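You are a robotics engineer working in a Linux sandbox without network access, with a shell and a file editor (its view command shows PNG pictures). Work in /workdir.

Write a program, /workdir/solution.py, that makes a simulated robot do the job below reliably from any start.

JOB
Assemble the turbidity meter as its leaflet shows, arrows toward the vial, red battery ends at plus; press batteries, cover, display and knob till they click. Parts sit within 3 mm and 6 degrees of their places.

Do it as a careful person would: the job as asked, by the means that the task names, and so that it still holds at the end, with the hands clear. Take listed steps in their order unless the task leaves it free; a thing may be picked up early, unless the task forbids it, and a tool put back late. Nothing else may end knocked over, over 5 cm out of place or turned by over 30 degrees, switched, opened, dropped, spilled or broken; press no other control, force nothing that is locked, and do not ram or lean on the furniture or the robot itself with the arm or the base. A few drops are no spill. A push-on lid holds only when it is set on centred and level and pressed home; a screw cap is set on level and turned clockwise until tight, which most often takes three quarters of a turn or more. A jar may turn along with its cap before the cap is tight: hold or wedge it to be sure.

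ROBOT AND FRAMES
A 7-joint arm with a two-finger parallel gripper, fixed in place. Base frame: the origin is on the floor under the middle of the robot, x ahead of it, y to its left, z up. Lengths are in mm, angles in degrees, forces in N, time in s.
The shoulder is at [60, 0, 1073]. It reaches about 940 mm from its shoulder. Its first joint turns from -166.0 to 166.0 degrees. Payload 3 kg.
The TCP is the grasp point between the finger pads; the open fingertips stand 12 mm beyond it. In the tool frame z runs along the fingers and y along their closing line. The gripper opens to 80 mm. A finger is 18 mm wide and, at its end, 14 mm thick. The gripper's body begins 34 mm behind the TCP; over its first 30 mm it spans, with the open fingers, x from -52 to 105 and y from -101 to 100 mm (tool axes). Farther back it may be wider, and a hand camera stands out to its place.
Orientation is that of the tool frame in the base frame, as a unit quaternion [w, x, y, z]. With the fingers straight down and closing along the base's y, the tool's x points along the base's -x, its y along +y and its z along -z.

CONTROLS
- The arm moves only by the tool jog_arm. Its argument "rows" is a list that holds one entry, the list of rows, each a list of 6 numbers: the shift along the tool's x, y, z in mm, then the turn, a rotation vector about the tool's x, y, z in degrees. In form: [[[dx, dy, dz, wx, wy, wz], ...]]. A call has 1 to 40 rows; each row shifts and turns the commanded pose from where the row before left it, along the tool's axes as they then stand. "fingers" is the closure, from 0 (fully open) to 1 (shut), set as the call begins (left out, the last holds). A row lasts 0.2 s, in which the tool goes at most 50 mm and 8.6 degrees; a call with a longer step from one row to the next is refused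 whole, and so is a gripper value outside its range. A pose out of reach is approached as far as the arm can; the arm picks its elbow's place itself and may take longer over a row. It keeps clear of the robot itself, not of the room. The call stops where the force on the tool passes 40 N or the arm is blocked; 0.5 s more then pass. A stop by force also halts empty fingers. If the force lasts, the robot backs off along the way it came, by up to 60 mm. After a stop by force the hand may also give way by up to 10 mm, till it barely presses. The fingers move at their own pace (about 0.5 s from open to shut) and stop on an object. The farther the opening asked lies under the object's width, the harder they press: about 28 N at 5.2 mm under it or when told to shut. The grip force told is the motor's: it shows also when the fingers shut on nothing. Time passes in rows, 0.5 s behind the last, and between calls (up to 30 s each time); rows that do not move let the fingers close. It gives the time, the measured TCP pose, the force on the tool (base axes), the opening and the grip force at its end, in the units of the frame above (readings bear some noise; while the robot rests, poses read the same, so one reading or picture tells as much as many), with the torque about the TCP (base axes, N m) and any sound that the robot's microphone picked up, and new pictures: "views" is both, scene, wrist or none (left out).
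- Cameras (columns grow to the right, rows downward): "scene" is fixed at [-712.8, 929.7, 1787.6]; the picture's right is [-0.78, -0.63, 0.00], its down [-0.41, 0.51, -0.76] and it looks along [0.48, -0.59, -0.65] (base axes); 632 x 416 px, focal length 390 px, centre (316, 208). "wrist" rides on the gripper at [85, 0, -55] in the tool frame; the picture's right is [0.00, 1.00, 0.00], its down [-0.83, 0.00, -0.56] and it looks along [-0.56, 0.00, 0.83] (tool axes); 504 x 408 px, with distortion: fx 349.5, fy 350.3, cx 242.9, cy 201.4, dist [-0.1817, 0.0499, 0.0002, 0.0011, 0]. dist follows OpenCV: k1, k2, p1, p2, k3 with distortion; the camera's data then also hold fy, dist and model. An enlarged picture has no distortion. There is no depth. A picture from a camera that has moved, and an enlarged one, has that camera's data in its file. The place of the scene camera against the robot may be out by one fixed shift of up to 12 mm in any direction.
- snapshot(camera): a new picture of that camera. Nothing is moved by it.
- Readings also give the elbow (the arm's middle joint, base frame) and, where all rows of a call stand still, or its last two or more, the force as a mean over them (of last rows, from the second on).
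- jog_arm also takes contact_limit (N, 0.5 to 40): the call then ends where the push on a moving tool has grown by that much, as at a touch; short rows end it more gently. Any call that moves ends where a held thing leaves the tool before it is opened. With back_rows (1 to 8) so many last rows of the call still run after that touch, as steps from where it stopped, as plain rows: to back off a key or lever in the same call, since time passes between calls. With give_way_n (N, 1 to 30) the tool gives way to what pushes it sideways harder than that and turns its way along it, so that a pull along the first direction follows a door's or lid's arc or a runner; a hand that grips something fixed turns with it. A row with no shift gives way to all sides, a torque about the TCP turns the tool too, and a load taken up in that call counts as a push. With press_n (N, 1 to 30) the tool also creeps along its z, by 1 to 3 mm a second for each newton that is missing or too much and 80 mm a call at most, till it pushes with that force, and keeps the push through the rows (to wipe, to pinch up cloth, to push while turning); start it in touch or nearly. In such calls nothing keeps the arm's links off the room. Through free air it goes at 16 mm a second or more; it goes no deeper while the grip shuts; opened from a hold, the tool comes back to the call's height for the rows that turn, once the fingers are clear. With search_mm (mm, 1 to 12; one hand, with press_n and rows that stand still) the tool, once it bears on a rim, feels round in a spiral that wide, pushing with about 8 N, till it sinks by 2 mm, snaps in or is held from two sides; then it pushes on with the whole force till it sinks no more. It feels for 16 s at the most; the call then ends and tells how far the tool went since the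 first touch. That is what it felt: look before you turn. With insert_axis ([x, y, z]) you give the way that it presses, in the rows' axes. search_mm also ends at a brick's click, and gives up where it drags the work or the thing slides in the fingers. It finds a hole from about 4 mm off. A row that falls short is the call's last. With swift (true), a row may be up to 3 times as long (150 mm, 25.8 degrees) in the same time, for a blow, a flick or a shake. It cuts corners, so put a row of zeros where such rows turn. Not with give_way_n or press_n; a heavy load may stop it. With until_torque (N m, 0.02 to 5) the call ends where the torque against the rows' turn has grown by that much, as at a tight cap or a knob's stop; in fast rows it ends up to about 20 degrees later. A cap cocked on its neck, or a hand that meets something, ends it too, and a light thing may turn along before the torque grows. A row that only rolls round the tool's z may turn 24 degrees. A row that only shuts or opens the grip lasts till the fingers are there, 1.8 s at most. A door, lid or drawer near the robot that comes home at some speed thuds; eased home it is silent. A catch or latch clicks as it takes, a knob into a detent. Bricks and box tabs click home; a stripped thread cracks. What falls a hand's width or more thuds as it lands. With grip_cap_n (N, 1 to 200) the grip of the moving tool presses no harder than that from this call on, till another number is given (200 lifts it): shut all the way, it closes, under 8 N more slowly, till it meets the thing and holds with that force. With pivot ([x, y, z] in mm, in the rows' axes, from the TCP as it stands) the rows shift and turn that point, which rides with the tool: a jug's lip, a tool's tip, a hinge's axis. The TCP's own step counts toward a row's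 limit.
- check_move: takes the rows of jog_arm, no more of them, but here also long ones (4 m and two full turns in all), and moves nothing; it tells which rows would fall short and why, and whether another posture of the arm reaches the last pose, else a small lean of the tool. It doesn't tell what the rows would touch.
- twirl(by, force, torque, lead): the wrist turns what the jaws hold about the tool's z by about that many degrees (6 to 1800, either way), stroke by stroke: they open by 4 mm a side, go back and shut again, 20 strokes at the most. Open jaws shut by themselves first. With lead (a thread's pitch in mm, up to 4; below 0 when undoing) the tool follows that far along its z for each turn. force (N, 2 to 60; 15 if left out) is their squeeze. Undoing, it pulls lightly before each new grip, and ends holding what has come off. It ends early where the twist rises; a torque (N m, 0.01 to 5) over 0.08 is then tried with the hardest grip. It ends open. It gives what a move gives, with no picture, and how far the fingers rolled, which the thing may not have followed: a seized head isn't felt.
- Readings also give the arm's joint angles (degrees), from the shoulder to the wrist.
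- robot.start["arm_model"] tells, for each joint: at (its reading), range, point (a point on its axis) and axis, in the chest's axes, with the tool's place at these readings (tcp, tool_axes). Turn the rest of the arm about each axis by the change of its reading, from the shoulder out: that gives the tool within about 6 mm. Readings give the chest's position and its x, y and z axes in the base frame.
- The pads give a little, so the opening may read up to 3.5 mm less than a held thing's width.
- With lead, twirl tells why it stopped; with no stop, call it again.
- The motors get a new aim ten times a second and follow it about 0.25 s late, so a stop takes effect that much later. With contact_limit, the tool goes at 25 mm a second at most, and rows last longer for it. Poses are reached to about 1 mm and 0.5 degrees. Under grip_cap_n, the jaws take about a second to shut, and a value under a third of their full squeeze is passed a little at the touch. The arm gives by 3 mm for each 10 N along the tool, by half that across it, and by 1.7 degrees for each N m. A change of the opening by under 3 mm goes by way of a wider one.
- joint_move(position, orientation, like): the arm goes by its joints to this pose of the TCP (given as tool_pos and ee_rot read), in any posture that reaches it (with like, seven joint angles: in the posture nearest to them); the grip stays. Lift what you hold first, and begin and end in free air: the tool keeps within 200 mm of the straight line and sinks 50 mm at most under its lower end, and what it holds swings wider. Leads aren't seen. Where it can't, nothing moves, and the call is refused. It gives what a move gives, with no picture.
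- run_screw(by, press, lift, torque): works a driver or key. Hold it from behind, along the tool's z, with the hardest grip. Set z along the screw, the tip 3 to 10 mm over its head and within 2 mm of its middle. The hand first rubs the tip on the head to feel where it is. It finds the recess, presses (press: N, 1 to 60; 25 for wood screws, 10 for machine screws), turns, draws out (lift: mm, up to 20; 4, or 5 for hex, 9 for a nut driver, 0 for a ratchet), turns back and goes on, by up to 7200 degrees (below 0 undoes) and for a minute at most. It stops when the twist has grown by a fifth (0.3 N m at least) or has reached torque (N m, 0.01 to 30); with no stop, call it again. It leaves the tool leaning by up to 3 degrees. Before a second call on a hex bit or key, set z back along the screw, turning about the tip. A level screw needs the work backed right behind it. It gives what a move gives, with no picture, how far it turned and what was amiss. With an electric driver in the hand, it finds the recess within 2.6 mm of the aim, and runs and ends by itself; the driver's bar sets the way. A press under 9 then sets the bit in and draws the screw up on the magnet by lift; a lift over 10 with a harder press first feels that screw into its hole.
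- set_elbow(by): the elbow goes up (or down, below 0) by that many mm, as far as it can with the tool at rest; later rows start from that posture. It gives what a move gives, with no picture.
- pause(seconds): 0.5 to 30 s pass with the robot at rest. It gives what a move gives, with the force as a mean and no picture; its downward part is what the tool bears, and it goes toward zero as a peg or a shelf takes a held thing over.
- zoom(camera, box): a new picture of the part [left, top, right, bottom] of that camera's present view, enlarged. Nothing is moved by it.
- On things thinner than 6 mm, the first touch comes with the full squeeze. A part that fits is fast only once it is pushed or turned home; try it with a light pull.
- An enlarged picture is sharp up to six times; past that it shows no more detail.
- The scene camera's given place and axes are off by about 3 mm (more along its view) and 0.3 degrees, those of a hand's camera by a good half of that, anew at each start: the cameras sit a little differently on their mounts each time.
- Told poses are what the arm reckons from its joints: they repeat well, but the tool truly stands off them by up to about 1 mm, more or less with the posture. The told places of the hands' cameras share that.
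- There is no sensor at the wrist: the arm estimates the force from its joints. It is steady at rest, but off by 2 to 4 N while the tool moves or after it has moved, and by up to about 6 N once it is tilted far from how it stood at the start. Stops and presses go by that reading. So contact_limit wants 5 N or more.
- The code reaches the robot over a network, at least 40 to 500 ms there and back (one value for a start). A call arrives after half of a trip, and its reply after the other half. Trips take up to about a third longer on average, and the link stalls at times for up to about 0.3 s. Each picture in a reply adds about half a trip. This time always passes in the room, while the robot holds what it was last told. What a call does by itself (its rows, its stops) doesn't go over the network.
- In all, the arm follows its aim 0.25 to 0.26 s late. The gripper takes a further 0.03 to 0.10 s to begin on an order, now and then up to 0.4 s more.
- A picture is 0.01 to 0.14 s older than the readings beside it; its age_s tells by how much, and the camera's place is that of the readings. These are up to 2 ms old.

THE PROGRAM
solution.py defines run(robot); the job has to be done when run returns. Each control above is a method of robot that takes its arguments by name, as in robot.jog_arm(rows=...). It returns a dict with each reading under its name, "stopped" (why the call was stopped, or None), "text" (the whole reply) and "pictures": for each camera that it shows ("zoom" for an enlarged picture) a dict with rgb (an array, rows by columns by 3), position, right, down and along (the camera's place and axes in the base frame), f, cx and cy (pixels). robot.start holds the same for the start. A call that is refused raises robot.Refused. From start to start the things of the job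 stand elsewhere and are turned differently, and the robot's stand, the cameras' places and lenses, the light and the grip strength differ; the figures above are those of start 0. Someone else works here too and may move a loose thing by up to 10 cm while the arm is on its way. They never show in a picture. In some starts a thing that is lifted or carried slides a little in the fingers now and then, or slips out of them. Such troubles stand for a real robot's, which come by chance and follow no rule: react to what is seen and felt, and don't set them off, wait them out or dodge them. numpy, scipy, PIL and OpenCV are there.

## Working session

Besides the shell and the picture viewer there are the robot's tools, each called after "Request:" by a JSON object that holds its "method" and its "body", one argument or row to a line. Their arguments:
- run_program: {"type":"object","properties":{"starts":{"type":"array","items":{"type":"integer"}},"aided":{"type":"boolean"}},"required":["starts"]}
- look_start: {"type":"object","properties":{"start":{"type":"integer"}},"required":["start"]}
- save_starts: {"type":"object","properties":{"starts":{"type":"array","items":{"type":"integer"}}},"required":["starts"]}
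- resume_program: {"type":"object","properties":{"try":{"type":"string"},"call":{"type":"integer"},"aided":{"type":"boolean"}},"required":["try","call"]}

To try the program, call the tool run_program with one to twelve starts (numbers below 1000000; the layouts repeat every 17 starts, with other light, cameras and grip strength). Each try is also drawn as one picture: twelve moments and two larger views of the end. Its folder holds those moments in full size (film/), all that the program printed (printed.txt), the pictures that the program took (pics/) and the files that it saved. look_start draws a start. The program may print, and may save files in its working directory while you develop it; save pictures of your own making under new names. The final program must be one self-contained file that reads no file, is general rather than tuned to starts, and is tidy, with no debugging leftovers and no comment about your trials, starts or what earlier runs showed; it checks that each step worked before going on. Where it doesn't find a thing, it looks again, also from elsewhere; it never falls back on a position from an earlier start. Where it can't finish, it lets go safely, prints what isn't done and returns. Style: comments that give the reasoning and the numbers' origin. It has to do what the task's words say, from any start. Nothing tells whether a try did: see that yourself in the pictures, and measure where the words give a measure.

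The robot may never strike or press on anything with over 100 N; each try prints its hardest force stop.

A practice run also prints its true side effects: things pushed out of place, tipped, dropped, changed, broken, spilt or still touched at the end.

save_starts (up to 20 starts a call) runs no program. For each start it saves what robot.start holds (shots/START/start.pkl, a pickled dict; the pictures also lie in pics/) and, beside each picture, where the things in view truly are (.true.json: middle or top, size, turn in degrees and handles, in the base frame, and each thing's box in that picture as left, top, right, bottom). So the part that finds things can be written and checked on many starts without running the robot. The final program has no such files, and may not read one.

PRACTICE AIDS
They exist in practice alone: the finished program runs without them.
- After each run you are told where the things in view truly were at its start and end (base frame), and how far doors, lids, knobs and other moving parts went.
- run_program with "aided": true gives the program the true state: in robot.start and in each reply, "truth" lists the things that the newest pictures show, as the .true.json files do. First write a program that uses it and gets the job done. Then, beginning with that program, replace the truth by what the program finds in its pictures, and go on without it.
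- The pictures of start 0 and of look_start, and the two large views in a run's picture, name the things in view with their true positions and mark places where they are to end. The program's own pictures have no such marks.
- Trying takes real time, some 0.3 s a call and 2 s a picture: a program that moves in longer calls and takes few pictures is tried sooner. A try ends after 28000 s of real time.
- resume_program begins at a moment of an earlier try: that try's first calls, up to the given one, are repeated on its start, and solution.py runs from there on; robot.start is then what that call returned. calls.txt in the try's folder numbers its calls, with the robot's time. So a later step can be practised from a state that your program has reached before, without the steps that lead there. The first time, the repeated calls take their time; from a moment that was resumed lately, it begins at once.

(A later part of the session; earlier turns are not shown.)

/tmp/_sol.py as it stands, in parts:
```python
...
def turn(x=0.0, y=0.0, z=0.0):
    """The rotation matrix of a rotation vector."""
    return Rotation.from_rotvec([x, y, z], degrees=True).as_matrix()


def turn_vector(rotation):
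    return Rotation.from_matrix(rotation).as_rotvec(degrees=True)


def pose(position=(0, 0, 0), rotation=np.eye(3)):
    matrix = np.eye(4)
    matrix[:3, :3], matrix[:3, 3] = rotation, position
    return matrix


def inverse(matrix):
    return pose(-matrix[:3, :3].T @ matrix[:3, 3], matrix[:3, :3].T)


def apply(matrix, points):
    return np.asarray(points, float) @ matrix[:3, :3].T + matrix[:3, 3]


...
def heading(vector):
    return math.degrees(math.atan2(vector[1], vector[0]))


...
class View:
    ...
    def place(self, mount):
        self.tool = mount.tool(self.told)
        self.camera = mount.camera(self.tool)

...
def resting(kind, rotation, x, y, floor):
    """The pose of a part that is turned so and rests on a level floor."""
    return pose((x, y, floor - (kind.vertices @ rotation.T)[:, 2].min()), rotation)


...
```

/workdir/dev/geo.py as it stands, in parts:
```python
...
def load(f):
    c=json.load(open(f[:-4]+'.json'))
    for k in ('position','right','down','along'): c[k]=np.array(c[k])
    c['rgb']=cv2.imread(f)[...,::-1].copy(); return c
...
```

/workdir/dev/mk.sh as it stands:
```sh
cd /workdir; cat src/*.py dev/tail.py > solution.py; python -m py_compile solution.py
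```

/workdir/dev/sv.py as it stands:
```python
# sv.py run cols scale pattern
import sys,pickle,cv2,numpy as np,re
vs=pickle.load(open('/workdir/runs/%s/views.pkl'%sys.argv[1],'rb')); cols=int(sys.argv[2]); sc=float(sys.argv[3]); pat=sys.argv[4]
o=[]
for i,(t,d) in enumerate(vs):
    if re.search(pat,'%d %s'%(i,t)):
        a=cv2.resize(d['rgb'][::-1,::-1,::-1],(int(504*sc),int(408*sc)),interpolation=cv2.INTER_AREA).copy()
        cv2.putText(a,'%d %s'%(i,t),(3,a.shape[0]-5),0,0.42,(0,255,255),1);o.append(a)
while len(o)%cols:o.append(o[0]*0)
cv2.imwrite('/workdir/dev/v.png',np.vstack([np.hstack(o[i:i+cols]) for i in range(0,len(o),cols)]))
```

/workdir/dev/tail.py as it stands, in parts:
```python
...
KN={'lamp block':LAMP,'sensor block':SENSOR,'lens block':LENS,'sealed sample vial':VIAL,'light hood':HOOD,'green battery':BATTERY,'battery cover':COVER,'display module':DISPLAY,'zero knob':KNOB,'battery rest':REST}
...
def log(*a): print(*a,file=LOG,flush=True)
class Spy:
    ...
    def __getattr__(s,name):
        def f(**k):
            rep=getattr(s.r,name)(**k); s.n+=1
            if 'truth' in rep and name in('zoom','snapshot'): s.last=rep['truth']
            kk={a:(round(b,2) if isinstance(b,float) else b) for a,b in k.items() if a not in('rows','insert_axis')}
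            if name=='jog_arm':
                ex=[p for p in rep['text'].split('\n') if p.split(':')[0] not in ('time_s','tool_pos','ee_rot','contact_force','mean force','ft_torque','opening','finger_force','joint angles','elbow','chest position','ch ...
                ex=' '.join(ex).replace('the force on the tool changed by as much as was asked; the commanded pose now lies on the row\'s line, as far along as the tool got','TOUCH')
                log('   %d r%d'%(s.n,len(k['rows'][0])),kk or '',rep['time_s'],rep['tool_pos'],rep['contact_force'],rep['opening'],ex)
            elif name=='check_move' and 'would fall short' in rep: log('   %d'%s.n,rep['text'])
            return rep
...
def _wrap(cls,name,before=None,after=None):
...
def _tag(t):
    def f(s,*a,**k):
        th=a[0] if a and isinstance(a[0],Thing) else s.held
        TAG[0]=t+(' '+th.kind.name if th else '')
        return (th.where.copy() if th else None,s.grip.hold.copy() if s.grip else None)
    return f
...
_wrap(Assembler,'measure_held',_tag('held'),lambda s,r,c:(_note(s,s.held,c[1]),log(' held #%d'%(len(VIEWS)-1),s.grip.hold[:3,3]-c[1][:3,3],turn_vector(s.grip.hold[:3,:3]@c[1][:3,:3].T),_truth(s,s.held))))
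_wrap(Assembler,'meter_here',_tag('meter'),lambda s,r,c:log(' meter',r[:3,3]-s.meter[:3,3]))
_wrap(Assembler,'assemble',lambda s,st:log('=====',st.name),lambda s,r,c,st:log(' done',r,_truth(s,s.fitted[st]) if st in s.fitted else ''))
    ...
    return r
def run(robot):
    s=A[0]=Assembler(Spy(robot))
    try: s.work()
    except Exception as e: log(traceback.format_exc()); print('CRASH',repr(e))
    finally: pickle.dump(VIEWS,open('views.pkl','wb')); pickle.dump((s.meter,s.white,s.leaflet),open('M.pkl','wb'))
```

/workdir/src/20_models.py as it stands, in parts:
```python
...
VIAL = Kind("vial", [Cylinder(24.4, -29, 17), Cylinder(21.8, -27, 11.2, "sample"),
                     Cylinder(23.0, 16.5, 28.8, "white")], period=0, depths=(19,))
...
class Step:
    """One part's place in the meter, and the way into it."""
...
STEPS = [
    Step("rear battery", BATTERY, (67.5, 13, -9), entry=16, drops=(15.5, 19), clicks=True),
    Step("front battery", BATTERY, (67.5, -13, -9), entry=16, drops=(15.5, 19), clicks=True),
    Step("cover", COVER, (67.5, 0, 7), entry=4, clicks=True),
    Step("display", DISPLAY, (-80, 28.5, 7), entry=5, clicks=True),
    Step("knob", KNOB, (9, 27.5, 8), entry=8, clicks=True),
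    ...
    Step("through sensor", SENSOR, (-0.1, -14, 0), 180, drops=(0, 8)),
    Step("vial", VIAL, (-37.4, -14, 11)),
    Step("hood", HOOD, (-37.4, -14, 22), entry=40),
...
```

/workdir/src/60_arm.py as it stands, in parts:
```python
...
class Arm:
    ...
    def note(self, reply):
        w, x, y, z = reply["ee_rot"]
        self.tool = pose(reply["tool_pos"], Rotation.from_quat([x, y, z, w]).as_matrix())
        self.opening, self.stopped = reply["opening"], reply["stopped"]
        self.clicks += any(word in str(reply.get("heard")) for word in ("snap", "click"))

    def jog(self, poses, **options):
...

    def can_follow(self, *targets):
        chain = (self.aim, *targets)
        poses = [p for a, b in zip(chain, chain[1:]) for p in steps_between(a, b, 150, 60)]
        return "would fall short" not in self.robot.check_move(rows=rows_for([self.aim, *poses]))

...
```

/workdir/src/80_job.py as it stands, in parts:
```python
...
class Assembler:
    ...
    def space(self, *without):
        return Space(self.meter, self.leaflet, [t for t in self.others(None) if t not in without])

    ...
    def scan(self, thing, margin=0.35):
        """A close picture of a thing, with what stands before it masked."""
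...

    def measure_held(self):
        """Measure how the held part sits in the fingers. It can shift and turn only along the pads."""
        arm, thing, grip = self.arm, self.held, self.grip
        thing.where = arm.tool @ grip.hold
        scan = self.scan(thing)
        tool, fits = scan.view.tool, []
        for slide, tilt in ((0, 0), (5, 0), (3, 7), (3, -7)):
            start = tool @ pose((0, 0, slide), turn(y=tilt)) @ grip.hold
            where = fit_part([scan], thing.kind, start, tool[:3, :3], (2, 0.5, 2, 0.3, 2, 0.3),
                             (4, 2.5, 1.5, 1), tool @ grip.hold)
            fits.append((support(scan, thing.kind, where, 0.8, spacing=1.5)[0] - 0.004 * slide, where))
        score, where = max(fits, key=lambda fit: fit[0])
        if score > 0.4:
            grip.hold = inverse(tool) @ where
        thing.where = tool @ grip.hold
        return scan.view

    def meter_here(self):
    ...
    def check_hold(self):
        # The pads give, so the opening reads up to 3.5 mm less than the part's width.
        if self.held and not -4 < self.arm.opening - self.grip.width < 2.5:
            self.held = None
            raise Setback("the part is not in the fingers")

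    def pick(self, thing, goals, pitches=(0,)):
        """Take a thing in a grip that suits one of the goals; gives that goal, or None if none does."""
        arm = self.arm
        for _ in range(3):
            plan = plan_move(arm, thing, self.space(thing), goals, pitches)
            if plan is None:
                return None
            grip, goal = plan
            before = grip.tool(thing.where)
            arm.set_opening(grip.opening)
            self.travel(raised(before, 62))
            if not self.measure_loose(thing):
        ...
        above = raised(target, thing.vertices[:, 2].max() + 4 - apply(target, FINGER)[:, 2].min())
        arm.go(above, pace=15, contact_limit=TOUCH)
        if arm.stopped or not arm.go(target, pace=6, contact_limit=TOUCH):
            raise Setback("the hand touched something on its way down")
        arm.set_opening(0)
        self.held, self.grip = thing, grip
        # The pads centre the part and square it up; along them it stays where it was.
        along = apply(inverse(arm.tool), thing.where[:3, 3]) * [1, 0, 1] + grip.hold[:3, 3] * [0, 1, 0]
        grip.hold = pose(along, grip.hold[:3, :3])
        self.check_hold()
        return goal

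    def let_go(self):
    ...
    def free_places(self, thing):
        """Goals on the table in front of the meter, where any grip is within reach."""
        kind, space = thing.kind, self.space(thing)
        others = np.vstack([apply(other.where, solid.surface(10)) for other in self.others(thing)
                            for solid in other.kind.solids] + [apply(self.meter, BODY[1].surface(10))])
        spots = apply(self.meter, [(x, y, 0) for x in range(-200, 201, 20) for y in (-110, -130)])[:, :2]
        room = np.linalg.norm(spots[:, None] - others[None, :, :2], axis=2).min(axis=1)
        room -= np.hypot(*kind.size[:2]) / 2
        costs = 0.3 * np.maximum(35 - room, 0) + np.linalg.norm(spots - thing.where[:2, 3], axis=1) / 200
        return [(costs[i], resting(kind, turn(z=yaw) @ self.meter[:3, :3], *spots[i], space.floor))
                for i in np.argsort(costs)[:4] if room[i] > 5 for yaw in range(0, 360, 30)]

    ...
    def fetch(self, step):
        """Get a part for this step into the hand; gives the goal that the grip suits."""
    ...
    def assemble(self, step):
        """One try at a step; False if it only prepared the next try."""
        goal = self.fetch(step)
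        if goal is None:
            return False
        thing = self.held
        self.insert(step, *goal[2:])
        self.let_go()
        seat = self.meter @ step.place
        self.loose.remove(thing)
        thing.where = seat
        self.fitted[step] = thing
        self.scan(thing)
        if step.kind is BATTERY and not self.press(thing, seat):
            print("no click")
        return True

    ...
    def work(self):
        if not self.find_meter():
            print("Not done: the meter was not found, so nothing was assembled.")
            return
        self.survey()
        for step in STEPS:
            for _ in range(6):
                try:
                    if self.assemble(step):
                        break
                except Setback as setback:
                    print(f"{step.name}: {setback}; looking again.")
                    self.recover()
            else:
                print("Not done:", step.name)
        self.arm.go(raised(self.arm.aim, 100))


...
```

```bash
cd /workdir && grep -n -i -E 'SETBACK|left the tool|heard|=====' runs/013_start1/log.txt | cut -c1-250 | head -70; grep -c . runs/013_start1/calls.txt; cat runs/013_start1/printed.txt | tail -20; sed -n 1,5p runs/013_start1/calls.txt | cut -c1-300
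```

```text
19:===== rear battery
41:   52 r11 {'contact_limit': 15} 109.2 [451.3, 442.8, 776.0] [-1.4, -1.1, 4.6] 0.0 heard: snap stopped in row 10: TOUCH
44:===== front battery
62:   72 r11 {'contact_limit': 15} 143.4 [434.5, 424.5, 776.2] [1.8, 0.5, 2.3] 0.0 heard: snap stopped in row 10: TOUCH
65:===== cover
78:   86 r4 {'contact_limit': 8.0} 164.1 [441.4, 433.0, 785.2] [3.0, 1.3, -0.2] 29.0 heard: snap stopped in row 4: TOUCH
82:===== display
98:===== display
114:===== display
130:===== display
146:===== display
162:===== display
178:===== knob
193:   176 r6 {'contact_limit': 8.0} 309.9 [420.0, 493.2, 780.9] [1.8, -0.2, 1.5] 18.9 heard: snap stopped in row 6: TOUCH
197:===== lens
216:===== lamp
235:===== side sensor
243:   223 r30  385.2 [217.3, 519.0, 835.5] [2.5, -0.7, 0.2] 0.0 stopped in row 12: the held thing left the tool; the commanded pose is now the measured one
244:!! SETBACK in assemble the part is not in the fingers
261:===== side sensor
277:===== side sensor
294:===== through sensor
295:!! SETBACK in assemble the part was not found
312:===== through sensor
313:!! SETBACK in assemble the part was not found
330:===== through sensor
331:!! SETBACK in assemble the part was not found
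348:===== through sensor
353:!! SETBACK in assemble the part is not where it was
370:===== through sensor
371:!! SETBACK in assemble the part was not found
388:===== through sensor
393:!! SETBACK in assemble the part is not where it was
410:===== vial
419:!! SETBACK in assemble the arm did not get there
435:    raise Setback("the arm did not get there")
436:<run_path>.Setback: the arm did not get there
454:    raise Setback("the arm did not get there")
455:<run_path>.Setback: the arm did not get there
464
Not done: display
side sensor: the part is not in the fingers; looking again.
through sensor: the part was not found; looking again.
through sensor: the part was not found; looking again.
through sensor: the part was not found; looking again.
through sensor: the part is not where it was; looking again.
through sensor: the part was not found; looking again.
through sensor: the part is not where it was; looking again.
Not done: through sensor
vial: the arm did not get there; looking again.
CRASH Setback('the arm did not get there')
1 1.4 s jog_arm
2 4.9 s jog_arm
3 5.0 s snapshot
4 5.6 s zoom
5 8.6 s jog_arm
```

```bash
cd /workdir && python - <<'E'
import pickle,numpy as np
np.set_printoptions(precision=1,suppress=True,linewidth=200)
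for i in range(17):
    s=pickle.load(open('shots/%d/start.pkl'%i,'rb'))
    print(i,s['tool_pos'],s['joint angles'],s['elbow'],s['chest position'])
s=pickle.load(open('shots/0/start.pkl','rb'))
print(s.keys()); print(s['arm_model'])
E
grep -n -i 'left the tool' runs/*/log.txt runs/*/printed.txt | cut -c1-300
```

```text
0 [78.3, 394.3, 998.7] [73.2, -21.6, 14.4, 152.3, 7.0, 48.9, 82.0] [28.2, -33.9, 1396.0] [-0.1, -0.0, 1072.8]
1 [103.9, 463.4, 1053.4] [72.0, -13.1, 12.1, 135.7, 3.2, 57.2, 82.0] [46.1, 12.0, 1399.2] [0.1, 0.1, 1073.1]
2 [447.3, 314.6, 1071.2] [39.0, -8.1, 0.0, 128.0, 0.0, 60.2, 39.0] [89.0, 23.1, 1397.0] [-0.1, 0.0, 1073.0]
3 [333.1, -285.8, 991.0] [-45.2, -20.0, -1.2, 152.8, -0.5, 47.2, -45.9] [37.2, 21.2, 1398.0] [-0.1, -0.2, 1072.8]
4 [440.6, 42.5, 1087.5] [5.8, -30.0, 0.5, 145.9, 0.3, 64.1, 6.1] [-25.9, -7.8, 1388.1] [0.1, 0.1, 1072.9]
5 [9.1, 464.9, 995.3] [34.0, -16.2, 61.5, 139.1, 18.6, 50.3, 82.4] [-21.8, 31.9, 1387.0] [0.1, -0.2, 1073.0]
6 [442.2, 180.4, 1037.1] [25.3, -19.2, 0.0, 144.5, 0.0, 54.7, 25.2] [36.0, -11.0, 1399.0] [-0.1, 0.0, 1073.2]
7 [367.8, 422.3, 1072.0] [53.1, -4.2, 0.8, 123.4, 0.1, 60.8, 54.0] [94.2, 48.1, 1394.0] [-0.1, 0.1, 1072.9]
8 [460.6, 152.8, 1044.7] [19.6, -18.8, 1.3, 142.9, 0.5, 55.9, 20.5] [37.0, -6.1, 1399.0] [-0.1, -0.1, 1073.1]
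9 [147.0, 460.0, 1008.6] [79.2, -9.0, 0.1, 138.8, 0.1, 50.1, 79.3] [65.8, 32.1, 1397.9] [-0.0, 0.1, 1073.0]
10 [87.8, 536.9, 1037.1] [87.0, 0.3, 0.0, 123.4, 0.0, 56.2, 87.0] [64.1, 84.0, 1389.1] [-0.1, -0.0, 1073.0]
11 [468.2, 152.8, 1010.3] [20.2, -14.6, 0.4, 144.4, 0.1, 50.2, 20.5] [59.8, 1.0, 1399.7] [0.1, 0.0, 1072.9]
12 [176.4, 408.0, 1006.6] [72.7, -16.4, 1.4, 146.7, 0.5, 49.6, 73.7] [54.8, -9.1, 1398.9] [-0.0, 0.1, 1073.1]
13 [414.7, -40.4, 1045.7] [-5.0, -32.7, -1.4, 154.2, -0.9, 58.5, -5.7] [-40.8, 7.0, 1384.0] [-0.2, -0.0, 1073.2]
14 [249.0, 433.3, 1003.2] [66.3, -7.7, 0.1, 138.3, 0.0, 49.4, 66.5] [75.9, 36.0, 1397.1] [0.2, -0.1, 1073.0]
15 [342.1, 346.2, 1095.1] [50.7, -18.5, 0.1, 134.8, 0.1, 63.8, 50.9] [46.0, -16.9, 1398.9] [0.1, -0.2, 1073.2]
16 [138.1, 459.6, 1044.2] [78.9, -12.1, 1.4, 136.4, 0.4, 55.7, 80.1] [61.0, 15.1, 1399.1] [-0.1, 0.1, 1073.0]
dict_keys(['stopped', 'text', 'time_s', 'tool_pos', 'ee_rot', 'contact_force', 'ft_torque', 'opening', 'finger_force', 'joint angles', 'elbow', 'chest position', 'chest axes', 'pictures', 'arm_model'])
{'at': [73.21, -21.6, 14.37, 152.29, 6.96, 48.91, 82.03], 'range': [[-164.0, 164.0], [-99.0, 99.0], [-164.0, 164.0], [6.0, 174.0], [-164.0, 164.0], [-33.0, 179.0], [-209.0, 119.0]], 'point': [[60.0, 0.0, 0.0], [60.0, 0.0, 0.0], [26.4, -111.4, 293.8], [28.3, -34.3, 323.2], [66.1, 307.0, 132.6], [66.1, 307.0, 132.6], [78.3, 394.1, 25.6]], 'axis': [[0.0, 0.0, 1.0], [-0.9573, 0.2889, 0.0], [-0.1064, -0.3524, 0.9298], [-0.9941, 0.0591, -0.0913], [0.1047, 0.7463, -0.6573], [-0.9903, 0.1389, 0.0], [0.0, 0.0, -1.0]], 'slides': [False, False, False, False, False, False, False], 'tcp': [78.3, 394.1, -74.4], 'tool_axes': [[-1.0, 0.0003, 0.0], [0.0003, 1.0, 0.0], [0.0, 0.0, -1.0]]}
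runs/013_start1/log.txt:243:   223 r30  385.2 [217.3, 519.0, 835.5] [2.5, -0.7, 0.2] 0.0 stopped in row 12: the held thing left the tool; the commanded pose is now the measured one
```

```bash
cd /workdir && python - <<'E'
import re
def sub(f,a,b):
    s=open(f).read(); assert s.count(a)==1,(f,a,s.count(a)); open(f,'w').write(s.replace(a,b))
sub('src/20_models.py','Step("vial", VIAL, (-37.4, -14, 11)),','Step("vial", VIAL, (-37.4, -14, 8), entry=21),')
sub('src/60_arm.py','''        self.opening, self.stopped = reply["opening"], reply["stopped"]
''','''        self.opening, self.stopped = reply["opening"], reply["stopped"]
        self.joints = reply["joint angles"]
''')
sub('src/60_arm.py','''    def can_follow(''','''    def lift_elbow(self):
        """Undo the sideways drift of the elbow, which would in time run a joint to its end."""
        if abs(self.joints[2]) > 20:
            self.note(self.robot.set_elbow(by=300))
            self.aim = self.tool

    def can_follow(''')
sub('src/80_job.py','''        return [(costs[i], resting(kind, turn(z=yaw) @ self.meter[:3, :3], *spots[i], space.floor))
                for i in np.argsort(costs)[:4] if room[i] > 5 for yaw in range(0, 360, 30)]''',
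'''        final = next(heading(step.place[:3, 0]) for step in STEPS
                     if step.kind is kind and step not in self.fitted)
        goals = [(costs[i] + abs(yaw) / 20,
                  resting(kind, turn(z=final + yaw) @ self.meter[:3, :3], *spots[i], space.floor))
                 for i in np.argsort(costs)[:4] if room[i] > 5 for yaw in range(-180, 180, 30)]
        return sorted(goals, key=lambda goal: goal[0])''')
sub('src/80_job.py','''    def measure_held(self):
        """Measure how the held part sits in the fingers. It can shift and turn only along the pads."""
        arm, thing, grip = self.arm, self.held, self.grip
''','''    def see_held(self):
        """How the held part appears to sit in the fingers. It can shift and turn only along the pads."""
        arm, thing, grip = self.arm, self.held, self.grip
''')
sub('src/80_job.py','''        if score > 0.4:
            grip.hold = inverse(tool) @ where
        thing.where = tool @ grip.hold
        return scan.view
''','''        return inverse(tool) @ where if score > 0.4 else grip.hold

    def measure_held(self):
        """Follow a slide of the held part.

        One picture tells the distance poorly, but with the same error each time, so only the
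        change since the grip began counts, and only if it is clear.
        """
        grip, seen = self.grip, self.see_held()
        shift, spin = seen[:3, 3] - grip.seen[:3, 3], seen[:3, :3] @ grip.seen[:3, :3].T
        if np.linalg.norm(shift) > 1.2 or np.linalg.norm(turn_vector(spin)) > 2:
            grip.hold, grip.seen = pose(grip.hold[:3, 3] + shift, spin @ grip.hold[:3, :3]), seen
        self.held.where = self.arm.tool @ grip.hold
''')
sub('src/80_job.py','''        grip.hold = pose(along, grip.hold[:3, :3])
        self.check_hold()
''','''        grip.hold = pose(along, grip.hold[:3, :3])
        self.check_hold()
        grip.seen = self.see_held()
''')
sub('src/80_job.py','''        goal = self.fetch(step)
        if goal is None:''','''        self.arm.lift_elbow()
        goal = self.fetch(step)
        if goal is None:''')
# dev logging
sub('dev/tail.py',"rep['contact_force'],rep['opening'],ex)","rep['contact_force'],rep['opening'],[int(q) for q in rep['joint angles']],ex)")
sub('dev/tail.py',"            elif name=='check_move'","            elif name in('set_elbow','joint_move'): log('   %d'%s.n,name,rep['tool_pos'],[int(q) for q in rep['joint angles']],rep['stopped'])\n            elif name=='check_move'")
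sub('dev/tail.py',"_wrap(Assembler,'meter_here'","_wrap(Assembler,'see_held',_tag('held'),lambda s,r,c:(VIEWS[-1][1].update(kind=s.held.kind.name,seen=r,start=c[1]),log(' seen #%d'%(len(VIEWS)-1),r[:3,3]-c[1][:3,3],turn_vector(r[:3,:3]@c[1][:3,:3].T)[1].round(1))))\n_wrap(Assembler,'meter_here'")
s=open('dev/tail.py').read()
s=s.replace("def run(robot):",'''def _dev_recover(s,_r=Assembler.recover):
    _r(s)
    log(' TRUTH',[(t['name'],apply(inverse(s.meter),t['centre']).round().tolist(),t['tilt']) for t in {(t['name'],tuple(t['centre'])):t for _,d in VIEWS[-13:] for t in d['truth']}.values() if t['name'] in KN and t['tilt']>20 and 'batt' not in t['name']])
Assembler.recover=_dev_recover
def run(robot):''')
open('dev/tail.py','w').write(s)
sub('src/80_job.py','for _ in range(6):','for _ in range(3):')
E
sh dev/mk.sh
```

```text
(no output)
```

Request:
{"method": "run_program", "body": {
  "starts": [2,3,4,5,6,7],
  "aided": true
}}

```text
start 2: the program ran to its end; ended at 523 s after 297 calls; force stops 0; side effects: none; picture: runs/014_start2/film.png
truly, at the start (base frame, mm): lamp block middle [460.0, 451.0, 758.0], turned 43.0 degrees; sensor block middle [226.0, 763.0, 758.0], turned -24.0 degrees; sensor block middle [324.0, 468.0, 758.0], turned -171.0 degrees; lens block middle [279.0, 651.0, 758.0], turned 59.0 degrees; sealed sample vial middle [496.0, 416.0, 769.0], turned -97.0 degrees; light hood middle [612.0, 378.0, 762.0], turned -116.0 degrees; green battery middle [556.0, 265.0, 747.0], turned 51.0 degrees; green battery middle [421.0, 333.0, 747.0], turned 61.0 degrees; battery cover middle [386.0, 401.0, 747.0], turned -41.0 degrees; display module middle [250.0, 708.0, 747.0], turned 134.0 degrees; battery rest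 middle [502.0, 310.0, 743.0], turned -41.0 degrees; leaflet middle [526.0, 667.0, 873.0], turned -44.0 degrees
truly, at the end (base frame, mm): lamp block middle [322.0, 605.0, 766.0], turned -45.0 degrees; sensor block middle [384.0, 542.0, 766.0], turned 135.0 degrees; sensor block middle [384.0, 594.0, 766.0], turned -135.0 degrees; lens block middle [340.0, 587.0, 766.0], turned 135.0 degrees; sealed sample vial middle [431.0, 361.0, 769.0], turned -129.0 degrees; light hood middle [358.0, 569.0, 788.0], turned -118.0 degrees; battery cover middle [442.0, 504.0, 773.0], turned -45.0 degrees; display module middle [358.0, 627.0, 773.0], turned -45.0 degrees; zero knob middle [420.0, 564.0, 774.0], turned 51.0 degrees; leaflet middle [526.0, 667.0, 873.0], turned -44.0 degrees; battery rest middle [502.0, 310.0, 743.0], turned -41.0 degrees
Not done: vial

start 3: the program ran to its end; ended at 477 s after 281 calls; force stops 0; side effects: none; picture: runs/014_start3/film.png
truly, at the start (base frame, mm): lamp block middle [696.0, 328.0, 758.0], turned 37.0 degrees; sensor block middle [706.0, 137.0, 758.0], turned -125.0 degrees; sensor block middle [628.0, 280.0, 758.0], turned -16.0 degrees; lens block middle [666.0, -53.0, 758.0], turned -102.0 degrees; sealed sample vial middle [810.0, -122.0, 769.0], turned -125.0 degrees; light hood middle [648.0, 94.0, 762.0], turned -2.0 degrees; green battery middle [665.0, -281.0, 747.0], turned 0.0 degrees; green battery middle [633.0, -312.0, 747.0], turned -3.0 degrees; battery cover middle [711.0, -164.0, 747.0], turned -3.0 degrees; display module middle [646.0, 169.0, 747.0], turned -28.0 degrees; battery rest middle [684.0, -235.0, 743.0], turned -90.0 degrees
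truly, at the end (base frame, mm): lamp block middle [755.0, 100.0, 766.0], turned -90.0 degrees; sensor block middle [792.0, 48.0, 766.0], turned -180.0 degrees; sensor block middle [755.0, 11.0, 766.0], turned 90.0 degrees; lens block middle [755.0, 75.0, 766.0], turned -90.0 degrees; sealed sample vial middle [659.0, -130.0, 769.0], turned 137.0 degrees; light hood middle [756.0, 49.0, 788.0], turned -2.0 degrees; battery cover middle [769.0, -56.0, 773.0], turned -90.0 degrees; display module middle [797.0, 90.0, 773.0], turned -90.0 degrees; zero knob middle [779.0, 127.0, 748.0], turned 116.0 degrees; leaflet middle [941.0, -4.0, 873.0], turned -90.0 degrees; battery rest middle [684.0, -235.0, 743.0], turned -90.0 degrees
Not done: knob
Not done: vial

start 4: the program ran to its end; ended at 485 s after 287 calls; force stops 0; side effects: none; picture: runs/014_start4/film.png
truly, at the start (base frame, mm): lamp block middle [307.0, 546.0, 758.0], turned -80.0 degrees; sensor block middle [320.0, 600.0, 758.0], turned -142.0 degrees; sensor block middle [217.0, 724.0, 758.0], turned 145.0 degrees; lens block middle [283.0, 789.0, 758.0], turned 141.0 degrees; sealed sample vial middle [533.0, 416.0, 769.0], turned -137.0 degrees; light hood middle [419.0, 455.0, 762.0], turned -81.0 degrees; green battery middle [710.0, 327.0, 747.0], turned 48.0 degrees; green battery middle [450.0, 370.0, 747.0], turned -69.0 degrees; battery cover middle [635.0, 404.0, 747.0], turned -13.0 degrees; display module middle [293.0, 648.0, 747.0], turned 41.0 degrees
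truly, at the end (base frame, mm): lamp block middle [393.0, 604.0, 766.0], turned -45.0 degrees; sensor block middle [455.0, 594.0, 766.0], turned -135.0 degrees; sensor block middle [455.0, 542.0, 766.0], turned 135.0 degrees; lens block middle [410.0, 588.0, 766.0], turned -45.0 degrees; sealed sample vial middle [485.0, 375.0, 769.0], turned 174.0 degrees; light hood middle [429.0, 568.0, 788.0], turned -80.0 degrees; battery cover middle [513.0, 504.0, 773.0], turned 135.0 degrees; display module middle [429.0, 627.0, 773.0], turned -45.0 degrees; zero knob middle [491.0, 564.0, 774.0], turned 22.0 degrees; leaflet middle [590.0, 675.0, 873.0], turned -45.0 degrees; battery rest middle [579.0, 317.0, 743.0], turned -45.0 degrees
Not done: vial

start 5: the program ran to its end; ended at 573 s after 314 calls; force stops 0; side effects: none; picture: runs/014_start5/film.png
truly, at the start (base frame, mm): lamp block middle [293.0, 720.0, 758.0], turned -138.0 degrees; sensor block middle [337.0, 629.0, 758.0], turned 120.0 degrees; sensor block middle [390.0, 473.0, 758.0], turned 114.0 degrees; lens block middle [297.0, 516.0, 758.0], turned 108.0 degrees; sealed sample vial middle [590.0, 458.0, 769.0], turned -31.0 degrees; light hood middle [667.0, 312.0, 762.0], turned 5.0 degrees; green battery middle [653.0, 403.0, 747.0], turned 67.0 degrees; green battery middle [602.0, 251.0, 747.0], turned 153.0 degrees; battery cover middle [505.0, 394.0, 747.0], turned -173.0 degrees; display module middle [312.0, 796.0, 747.0], turned 61.0 degrees; zero knob middle [211.0, 590.0, 748.0], turned -40.0 degrees
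truly, at the end (base frame, mm): lamp block middle [392.0, 605.0, 766.0], turned -45.0 degrees; sensor block middle [455.0, 542.0, 766.0], turned 135.0 degrees; sensor block middle [455.0, 593.0, 766.0], turned -135.0 degrees; lens block middle [411.0, 587.0, 766.0], turned 135.0 degrees; sealed sample vial middle [500.0, 361.0, 769.0], turned -82.0 degrees; light hood middle [429.0, 568.0, 788.0], turned 3.0 degrees; battery cover middle [513.0, 504.0, 773.0], turned 135.0 degrees; display module middle [429.0, 627.0, 773.0], turned -45.0 degrees; zero knob middle [491.0, 564.0, 774.0], turned -40.0 degrees; leaflet middle [586.0, 672.0, 873.0], turned -45.0 degrees; battery rest middle [579.0, 318.0, 743.0], turned -45.0 degrees
lamp: the part is not in the fingers; looking again.
Not done: vial

start 6: the program ran to its end; ended at 1333 s after 509 calls; force stops 0; side effects: none; picture: runs/014_start6/film.png
truly, at the start (base frame, mm): lamp block middle [694.0, 239.0, 758.0], turned -2.0 degrees; sensor block middle [624.0, 139.0, 758.0], turned -105.0 degrees; sensor block middle [748.0, 398.0, 758.0], turned 105.0 degrees; lens block middle [753.0, 262.0, 758.0], turned 39.0 degrees; sealed sample vial middle [786.0, -92.0, 769.0], turned 164.0 degrees; light hood middle [818.0, -169.0, 762.0], turned -40.0 degrees; green battery middle [707.0, -204.0, 747.0], turned -18.0 degrees; green battery middle [631.0, -204.0, 747.0], turned -177.0 degrees; battery cover middle [646.0, 7.0, 747.0], turned -95.0 degrees; display module middle [726.0, -68.0, 747.0], turned 174.0 degrees; zero knob middle [778.0, -13.0, 748.0], turned 23.0 degrees
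truly, at the end (base frame, mm): lamp block middle [755.0, 199.0, 766.0], turned -89.0 degrees; sensor block middle [792.0, 147.0, 766.0], turned -180.0 degrees; sensor block middle [755.0, 110.0, 766.0], turned 90.0 degrees; lens block middle [755.0, 175.0, 766.0], turned 90.0 degrees; sealed sample vial middle [787.0, -93.0, 769.0], turned 165.0 degrees; light hood middle [757.0, 145.0, 788.0], turned -32.0 degrees; battery cover middle [769.0, 44.0, 773.0], turned -90.0 degrees; display module middle [726.0, -68.0, 747.0], turned 174.0 degrees; zero knob middle [778.0, -13.0, 748.0], turned 23.0 degrees; leaflet middle [928.0, 183.0, 873.0], turned -90.0 degrees; battery rest middle [684.0, -135.0, 743.0], turned -90.0 degrees
display: the hand touched something on its way down; looking again.
display: the hand touched something on its way down; looking again.
display: the hand touched something on its way down; looking again.
Not done: display
knob: the hand touched something on its way down; looking again.
knob: the hand touched something on its way down; looking again.
knob: the hand touched something on its way down; looking again.
Not done: knob
vial: the part was not found; looking again.
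vial: the part was not found; looking again.
vial: the part was not found; looking again.
Not done: vial

start 7: the program ran to its end; ended at 609 s after 318 calls; force stops 0; side effects: none; picture: runs/014_start7/film.png
truly, at the start (base frame, mm): lamp block middle [342.0, 582.0, 758.0], turned 175.0 degrees; sensor block middle [247.0, 571.0, 758.0], turned 155.0 degrees; sensor block middle [253.0, 693.0, 758.0], turned -161.0 degrees; lens block middle [328.0, 486.0, 758.0], turned -124.0 degrees; sealed sample vial middle [587.0, 390.0, 769.0], turned -163.0 degrees; light hood middle [786.0, 415.0, 762.0], turned -89.0 degrees; green battery middle [629.0, 233.0, 747.0], turned 3.0 degrees; green battery middle [540.0, 271.0, 747.0], turned -157.0 degrees; battery cover middle [497.0, 370.0, 747.0], turned 64.0 degrees; display module middle [404.0, 463.0, 747.0], turned 8.0 degrees; zero knob middle [762.0, 468.0, 748.0], turned -155.0 degrees; leaflet middle [595.0, 665.0, 873.0], turned -46.0 degrees; battery rest middle [617.0, 312.0, 743.0], turned -55.0 degrees
truly, at the end (base frame, mm): lamp block middle [428.0, 570.0, 766.0], turned -45.0 degrees; sensor block middle [491.0, 559.0, 766.0], turned -135.0 degrees; sensor block middle [491.0, 506.0, 766.0], turned 136.0 degrees; lens block middle [446.0, 552.0, 766.0], turned -45.0 degrees; sealed sample vial middle [451.0, 383.0, 769.0], turned 170.0 degrees; light hood middle [467.0, 534.0, 788.0], turned -109.0 degrees; battery cover middle [548.0, 469.0, 773.0], turned 135.0 degrees; display module middle [465.0, 592.0, 773.0], turned -45.0 degrees; leaflet middle [595.0, 665.0, 873.0], turned -46.0 degrees; battery rest middle [617.0, 312.0, 743.0], turned -55.0 degrees
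Not done: knob
Not done: vial
hood: the part is not where it was; looking again.
```

```bash
cd /workdir && for i in 2 3 4 5 6 7; do echo "## $i"; grep -v '^   ' runs/014_start$i/log.txt | grep -E 'calib|survey|SETBACK|TRUTH|plan none' | cut -c1-330 | uniq | head -12; grep -c press_n runs/014_start$i/log.txt;  grep set_elbow runs/014_start$i/log.txt | head -3; done
```

```text
## 2
calibrated True [394.36 551.63 765.7 ] [-0.01  1.94 -0.69] [ 0.12  0.89 -5.85] [190.98 175.55 154.86]
survey 12 [('sens', 9, -109, -8), ('batt', 247, -95, -23), ('knob', -254, -129, -18), ('hood', 277, 31, -4), ('sens', -269, 31, -8), ('lamp', 118, -25, -8), ('disp', -213, 9, -19), ('batt', 174, -137, -19), ('cove', 100, -113, -19), ('lens', -152, -11, -8), ('vial', 168, -25, 3), ('batt', 318, -90, -19)] leaflet [ 14.17  80.7  -
 plan none display [-213, 9, -19]
 plan none lamp block [118, -25, -8]
 plan none vial [168, -25, 3]
 plan none vial [160, -110, 3]
1
   120 set_elbow [232.1, 529.8, 806.4] [56, 27, 12, 129, -38, 15, -121] None
   172 set_elbow [339.5, 587.4, 828.9] [48, 38, 17, 103, -16, 41, -150] None
   186 set_elbow [402.7, 390.0, 826.5] [50, 29, -2, 113, 2, 61, 1] None
## 3
calibrated True [768.66  11.55 765.06] [-1.23 -1.48 -0.62] [-0.8   0.95 -2.39] [185.83 170.41 151.05]
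survey 12 [('hood', -83, -122, -4), ('batt', 246, -86, -23), ('sens', -270, -141, -8), ('cove', 175, -59, -19), ('sens', -126, -63, -8), ('knob', -116, 9, -18), ('lamp', -318, -73, -8), ('lens', 64, -103, -8), ('batt', 292, -106, -19), ('vial', 132, 40, 3), ('disp', -158, -123, -19), ('batt', 323, -138, -19)] leaflet [ 14.7   77
 plan none knob [-116, 9, -18]
 plan none vial [132, 40, 3]
 plan none vial [140, -110, 3]
1
   32 set_elbow [678.0, -268.3, 1031.3] [-30, 27, 10, 84, -7, 73, -19] None
   128 set_elbow [659.4, 172.4, 822.8] [9, 33, 6, 110, -5, 36, -70] None
   142 set_elbow [659.1, 172.0, 822.6] [0, 34, 15, 110, -14, 37, -154] None
## 4
calibrated True [464.96 551.42 765.15] [ 1.32  1.69 -0.53] [ 1.83  0.16 -3.1 ] [224.55 204.36 168.95]
survey 12 [('batt', 246, -85, -23), ('cove', 224, 17, -19), ('knob', -173, 7, -18), ('sens', -298, -53, -8), ('hood', 35, -101, -4), ('disp', -190, -53, -19), ('batt', 117, -139, -19), ('sens', -137, -68, -8), ('lamp', -108, -116, -8), ('lens', -297, 40, -8), ('batt', 332, 15, -19), ('vial', 143, -47, 3)] leaflet [ -0.08  82.65 
 plan none cover [224, 17, -19]
 plan none lens block [-297, 40, -8]
 plan none vial [143, -47, 3]
 plan none vial [140, -110, 3]
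1
   154 set_elbow [244.5, 615.7, 823.6] [59, 41, 14, 95, -4, 54, -150] None
   174 set_elbow [410.4, 587.7, 830.6] [71, 42, -14, 94, 14, 45, 6] None
   256 set_elbow [484.2, 376.6, 840.9] [67, 26, -25, 122, 20, 34, 72] None
## 5
calibrated True [464.66 551.92 764.67] [ 2.    0.13 -0.75] [-1.21  0.8   4.1 ] [227.55 211.93 185.79]
survey 12 [('hood', 313, -27, -4), ('batt', 247, -85, -23), ('sens', 2, -110, -8), ('sens', -145, -36, -8), ('knob', -207, -153, -18), ('cove', 139, -84, -19), ('lens', -94, -145, -8), ('lamp', -241, -2, -8), ('batt', 239, 27, -19), ('vial', 155, 22, 3), ('batt', 310, -116, -19), ('disp', -282, 65, -19)] leaflet [ -0.24  76.85 -
 plan none battery [239, 27, -19]
 plan none display [-282, 65, -19]
!! SETBACK in assemble the part is not in the fingers
survey 6 [('batt', 246, -86, -23), ('hood', 313, -27, -4), ('sens', 2, -110, -8), ('sens', -145, -36, -8), ('lamp', -308, 33, -8), ('vial', 155, 22, 3)] leaflet [ -0.24  76.85 -22.99]
 TRUTH []
 plan none lamp block [-308, 33, -8]
 plan none vial [155, 22, 3]
 plan none vial [160, -110, 3]
1
   66 set_elbow [416.4, 416.6, 804.7] [84, 32, -29, 123, -15, 33, 115] None
   104 set_elbow [512.5, 505.1, 832.0] [36, 41, 13, 96, -12, 44, -79] None
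   172 set_elbow [409.5, 587.0, 832.5] [53, 41, 6, 94, -6, 44, -162] None
## 6
calibrated True [768.69 110.51 764.78] [-1.48 -1.52 -0.5 ] [-0.98 -0.94 -0.54] [241.76 211.16 171.84]
survey 11 [('hood', 280, 49, -4), ('batt', 246, -86, -23), ('sens', -288, -22, -8), ('sens', -28, -145, -8), ('lens', -151, -16, -8), ('batt', 314, -137, -19), ('knob', 124, 8, -18), ('lamp', -128, -75, -8), ('batt', 314, -64, -19), ('disp', 179, -43, -19), ('cove', 103, -123, -19)] leaflet [-73.57  64.72 -22.99]
!! SETBACK in assemble the hand touched something on its way down
survey 8 [('batt', 246, -86, -23), ('hood', 279, 49, -4), ('sens', -28, -146, -8), ('sens', -288, -22, -8), ('lens', -151, -16, -8), ('lamp', -128, -76, -8), ('knob', 124, 8, -18), ('disp', 179, -43, -19)] leaflet [-73.57  64.72 -22.99]
 TRUTH []
!! SETBACK in assemble the hand touched something on its way down
survey 8 [('hood', 279, 49, -4), ('batt', 246, -85, -23), ('sens', -288, -22, -8), ('sens', -28, -145, -8), ('lens', -151, -16, -8), ('knob', 124, 8, -18), ('lamp', -128, -75, -8), ('disp', 179, -43, -19)] leaflet [-73.57  64.72 -22.99]
 TRUTH []
!! SETBACK in assemble the hand touched something on its way down
survey 8 [('batt', 246, -86, -23), ('hood', 280, 50, -4), ('sens', -288, -22, -8), ('sens', -28, -145, -8), ('lens', -151, -16, -8), ('knob', 124, 8, -18), ('lamp', -128, -75, -8), ('disp', 179, -43, -19)] leaflet [-73.57  64.72 -22.99]
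 TRUTH []
 plan none knob [124, 8, -18]
0
   46 set_elbow [645.3, -99.2, 943.1] [17, 17, -27, 118, 12, 44, -17] None
   142 set_elbow [645.0, -98.9, 943.2] [7, 16, -17, 118, 7, 44, -14] None
   177 set_elbow [645.3, -99.4, 942.1] [15, 17, -25, 117, 11, 44, -17] None
## 7
calibrated True [500.65 516.26 764.84] [-0.9  -1.49 -0.52] [-1.28 -1.95  1.97] [214.06 184.27 151.  ]
survey 12 [('knob', 219, 151, -18), ('batt', 226, -63, -23), ('batt', 201, -145, -19), ('sens', -301, -50, -8), ('lens', -102, -144, -8), ('hood', 273, 130, -4), ('disp', -32, -106, -19), ('batt', 289, -111, -19), ('lamp', -160, -66, -8), ('cove', 101, -106, -19), ('vial', 151, -28, 3), ('sens', -221, -142, -8)] leaflet [-40.59 
 plan none knob [219, 151, -18]
 plan none vial [60, -130, 3]
!! SETBACK in assemble the part is not where it was
survey 4 [('knob', 219, 151, -18), ('batt', 226, -62, -23), ('hood', 206, -145, -4), ('vial', 59, -129, 3)] leaflet [-40.59  77.98 -22.99]
 TRUTH []
1
   160 set_elbow [521.6, 339.7, 823.4] [46, 27, -9, 122, 8, 31, 75] None
   177 set_elbow [446.4, 551.6, 835.3] [39, 40, 17, 97, -16, 44, -160] None
   248 set_elbow [451.2, 381.9, 839.5] [72, 24, -26, 127, 20, 32, 74] None
```

```bash
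cd /workdir && grep -A12 '===== knob' runs/014_start3/log.txt | grep -v '^   .*fingers' | cut -c1-220 | head -36; echo; grep -B9 -A1 'SETBACK' runs/014_start5/log.txt | cut -c1-220|head -11;  echo; grep -B6 'SETBACK' runs/014_start6/log.txt | cut -c1-220|head -8; for i in 2 3 4 5 7; do grep -B2 -A1 press_n runs/014_start$i/log.txt | cut -c1-330; done
```

```text
===== knob
 plan none knob [-116, 9, -18]
 ASIDE knob
 plan none knob [-116, 9, -18]
 ASIDE sensor block
 plan sensor block [-126, -63, -8] w 22 o 34 cost 0.0+0.3 yaw 146->90 lean 0->0 ()
   117 r25  214.4 [705.4, 137.4, 835.0] [1.5, 0.3, -0.6] 33.4 [-14, 41, 29, 100, -28, 44, -116] 
 hover sensor block True #34 [-0.18  0.47  0.  ] err [-1.08  1.01 -0.91] yaw -0 tilt 0
   119 r4 {'contact_limit': 8.0} 217.3 [705.2, 137.7, 790.4] [-0.2, 0.4, 0.6] 33.4 [-12, 46, 27, 99, -30, 41, -114] 
   120 r4 {'contact_limit': 8.0} 218.8 [704.7, 138.0, 773.1] [1.3, 0.6, 1.2] 33.4 [-12, 48, 26, 98, -30, 40, -114] 
 seen #35 [ 0.74 -0.17 -1.32] 1.6
--
===== knob
   128 set_elbow [659.4, 172.4, 822.8] [9, 33, 6, 110, -5, 36, -70] None
 plan none knob [-116, 9, -18]
 ASIDE knob
 plan none knob [-116, 9, -18]
 ASIDE sensor block
 plan sensor block [-160, -110, -8] w 22 o 34 cost 0.0+0.0 yaw 180->180 lean 0->0 ()
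   131 r17  238.5 [657.5, 171.5, 834.7] [0.7, 0.3, 1.1] 34.4 [-7, 34, 24, 110, -22, 39, -149] 
 hover sensor block True #37 [-0.12  0.17  0.  ] err [-0.66  0.59 -0.94] yaw -0 tilt 0
   133 r4 {'contact_limit': 8.0} 241.3 [657.8, 171.8, 790.5] [0.3, 0.6, 0.4] 34.4 [-4, 39, 21, 109, -23, 35, -148] 
   134 r4 {'contact_limit': 8.0} 242.9 [658.7, 171.5, 773.1] [0.6, 0.7, 0.7] 34.4 [-4, 42, 20, 108, -24, 34, -148] 
--
===== knob
   142 set_elbow [659.1, 172.0, 822.6] [0, 34, 15, 110, -14, 37, -154] None
 plan none knob [-116, 9, -18]
 ASIDE knob
 plan none knob [-116, 9, -18]
 ASIDE sensor block
 plan sensor block [-160, -110, -8] w 22 o 34 cost 0.0+0.0 yaw 180->180 lean 0->0 ()
   145 r5  258.6 [658.1, 171.4, 834.8] [0.5, 0.3, -0.1] 34.4 [0, 33, 16, 110, -13, 38, -155] 
 hover sensor block True #40 [0.48 0.73 0.  ] err [-1.06  1.15 -0.94] yaw -0 tilt 0
   147 r4 {'contact_limit': 8.0} 261.5 [658.7, 171.9, 791.2] [-0.3, -0.1, 1.2] 34.4 [1, 38, 14, 109, -15, 34, -153] 
   148 r5 {'contact_limit': 8.0} 263.1 [659.0, 171.4, 773.9] [0.7, 0.9, 2.7] 34.4 [2, 40, 13, 108, -17, 32, -152] 

===== lamp
   172 set_elbow [409.5, 587.0, 832.5] [53, 41, 6, 94, -6, 44, -162] None
 plan lamp block [-241, -2, -8] w 22 o 34 cost 0.0+0.0 yaw -3->90 lean 0->0 (0,)
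   174 r3 {'fingers': 0.58} 325.4 [409.4, 587.0, 832.4] [-0.7, -0.6, 0.9] 34.1 [53, 41, 6, 94, -6, 44, -162] 
   175 r31  332.3 [291.0, 720.3, 835.4] [-0.1, -0.9, 1.1] 34.1 [88, 57, -23, 69, 23, 57, 19] 
 hover lamp block True #50 [0.65 0.04 0.  ] err [-0.27  0.52 -1.32] yaw 0 tilt 0
   177 r4 {'contact_limit': 8.0} 335.5 [292.8, 720.6, 790.9] [0.0, -0.5, 1.8] 34.1 [86, 61, -22, 67, 23, 54, 19] 
   178 r5 {'contact_limit': 8.0} 337.2 [292.5, 720.5, 772.9] [-0.6, -0.6, 1.1] 34.1 [86, 63, -21, 66, 23, 53, 19] 
   179 r3 {'fingers': 1.0} 338.7 [292.5, 720.6, 772.9] [-0.4, -0.6, 1.1] 0.0 [86, 63, -21, 66, 23, 53, 19] 
!! SETBACK in assemble the part is not in the fingers
   180 r6  340.7 [292.5, 720.5, 915.7] [0.8, -0.7, -0.1] 0.0 [88, 50, -25, 69, 21, 64, 20] 

 plan display [179, -43, -19] w 44 o 56 cost 0.0+0.0 yaw -97->-0 lean 0->0 (0,)
   109 r3 {'fingers': 0.3} 265.7 [766.8, 44.8, 829.7] [-1.3, 0.6, 0.0] 56.1 [18, 47, -18, 85, 18, 51, -6] 
   110 r18  270.1 [725.3, -67.9, 815.9] [-0.6, 0.0, -0.3] 56.1 [25, 47, -35, 97, 36, 47, 69] 
 hover display True #36 [0.45 0.3  0.  ] err [-0.12 -0.12 -1.18] yaw -1 tilt 0
   112 r5 {'contact_limit': 8.0} 273.4 [725.1, -68.2, 768.9] [-0.8, 0.6, 0.4] 56.1 [23, 52, -32, 95, 38, 43, 68] 
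   113 r4 {'contact_limit': 8.0} 274.6 [726.4, -68.6, 764.8] [-1.0, 1.4, 2.1] 56.1 [22, 53, -32, 94, 38, 43, 68] stopped in row 3: TOUCH
!! SETBACK in assemble the hand touched something on its way down
--
   150 r2 {'contact_limit': 8.0} 282.4 [418.8, 565.2, 792.6] [-2.0, 1.5, 1.7] 19.0 [58, 43, -1, 97, 1, 39, -33] 
   151 r6 {'contact_limit': 8.0} 284.1 [419.5, 565.5, 788.3] [0.3, 1.2, 0.4] 19.0 [58, 43, -1, 97, 1, 38, -33] stopped in row 5: TOUCH
   152 r3 {'press_n': 20, 'search_mm': 3.5} 286.4 [419.6, 564.7, 781.1] [1.9, 1.9, 1.8] 19.0 [58, 44, -1, 97, 1, 37, -33] the tool went since the first touch: [0.3, -0.3, -0.7] heard: snap stopped in row 3: it sank and bears again, or is held from two sides; the commanded pose is now the measured one
   153 r3 {'fingers': 0.68} 287.7 [419.6, 564.6, 781.1] [0.2, 2.5, 0.8] 25.0 [58, 44, -1, 97, 1, 37, -33] 
   93 r2 {'contact_limit': 8.0} 172.3 [767.9, -51.8, 789.5] [0.8, 1.1, -0.2] 11.2 [7, 50, -13, 85, 14, 44, 77] 
   94 r4 {'contact_limit': 8.0} 173.7 [769.3, -52.2, 782.3] [-0.6, 0.2, 5.4] 11.2 [6, 51, -13, 84, 14, 44, 77] 
   95 r3 {'press_n': 20, 'search_mm': 3.5} 177.8 [768.7, -55.7, 782.6] [1.9, 0.9, 0.3] 11.2 [6, 51, -13, 85, 15, 44, 77] the tool went since the first touch: [-0.5, -3.6, 0.3] heard: snap stopped in row 3: it sank and bears again, or is held from two sides; the commanded pose is now the measured one
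   96 r3 {'fingers': 0.78} 179.2 [768.7, -55.7, 782.6] [0.9, 1.4, -0.8] 18.1 [6, 51, -13, 85, 15, 44, 77] 
   100 r2 {'contact_limit': 8.0} 194.9 [509.9, 502.7, 788.6] [1.0, -1.1, 0.3] 29.0 [38, 44, 11, 98, -12, 36, 11] 
   101 r4 {'contact_limit': 8.0} 196.4 [510.0, 503.2, 783.1] [-0.4, -1.9, 4.8] 29.0 [38, 45, 10, 97, -12, 36, 11] 
   102 r3 {'press_n': 20, 'search_mm': 3.5} 198.6 [512.4, 503.6, 782.0] [0.0, -0.4, 0.5] 29.0 [38, 45, 10, 97, -12, 36, 11] the tool went since the first touch: [2.2, 0.6, -1.0] heard: snap stopped in row 3: it sank and bears again, or is held from two sides; the commanded pose is now the measured one
   103 r3 {'fingers': 0.55} 200.1 [512.4, 503.6, 782.0] [0.1, -0.9, 0.2] 36.3 [38, 45, 10, 96, -12, 36, 11] 
   150 r2 {'contact_limit': 8.0} 287.9 [489.5, 565.4, 790.7] [-0.9, -0.2, 1.5] 19.2 [48, 49, 5, 85, -5, 44, -34] 
   151 r6 {'contact_limit': 8.0} 289.5 [490.1, 565.3, 787.2] [-2.2, -1.6, 2.9] 19.2 [48, 50, 5, 85, -5, 44, -34] stopped in row 4: TOUCH
   152 r3 {'press_n': 20, 'search_mm': 3.5} 292.4 [490.3, 564.6, 780.4] [-0.4, -0.9, 2.1] 19.2 [48, 50, 5, 85, -5, 43, -34] the tool went since the first touch: [0.2, -0.6, -0.8] heard: snap stopped in row 3: it sank and bears again, or is held from two sides; the commanded pose is now the measured one
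   153 r3 {'fingers': 0.68} 293.9 [490.3, 564.6, 780.4] [-0.8, -0.8, 1.8] 25.1 [48, 50, 5, 85, -5, 43, -34] 
   96 r3 {'contact_limit': 8.0} 220.2 [550.7, 467.1, 789.3] [-0.1, 1.5, 1.3] 11.0 [38, 44, 5, 95, -6, 39, -87] 
   97 r4 {'contact_limit': 8.0} 221.8 [551.0, 467.5, 782.6] [0.3, -0.5, 5.8] 11.0 [38, 45, 5, 95, -6, 39, -87] 
   98 r3 {'press_n': 20, 'search_mm': 3.5} 226.4 [548.4, 468.5, 782.5] [1.1, -0.9, 0.3] 11.0 [38, 45, 5, 95, -6, 38, -87] the tool went since the first touch: [-2.9, 0.9, 0.2] heard: snap stopped in row 3: it sank and bears again, or is held from two sides; the commanded pose is now the measured one
   99 r3 {'fingers': 0.78} 227.9 [548.4, 468.5, 782.5] [0.6, -1.3, 0.3] 18.0 [38, 45, 5, 95, -6, 38, -87] 
```

```bash
cd /workdir && python dev/sv.py 014_start6 5 0.5 '^([7-9]|1[0-9]|2[01]) '
```

```text
(no output)
```

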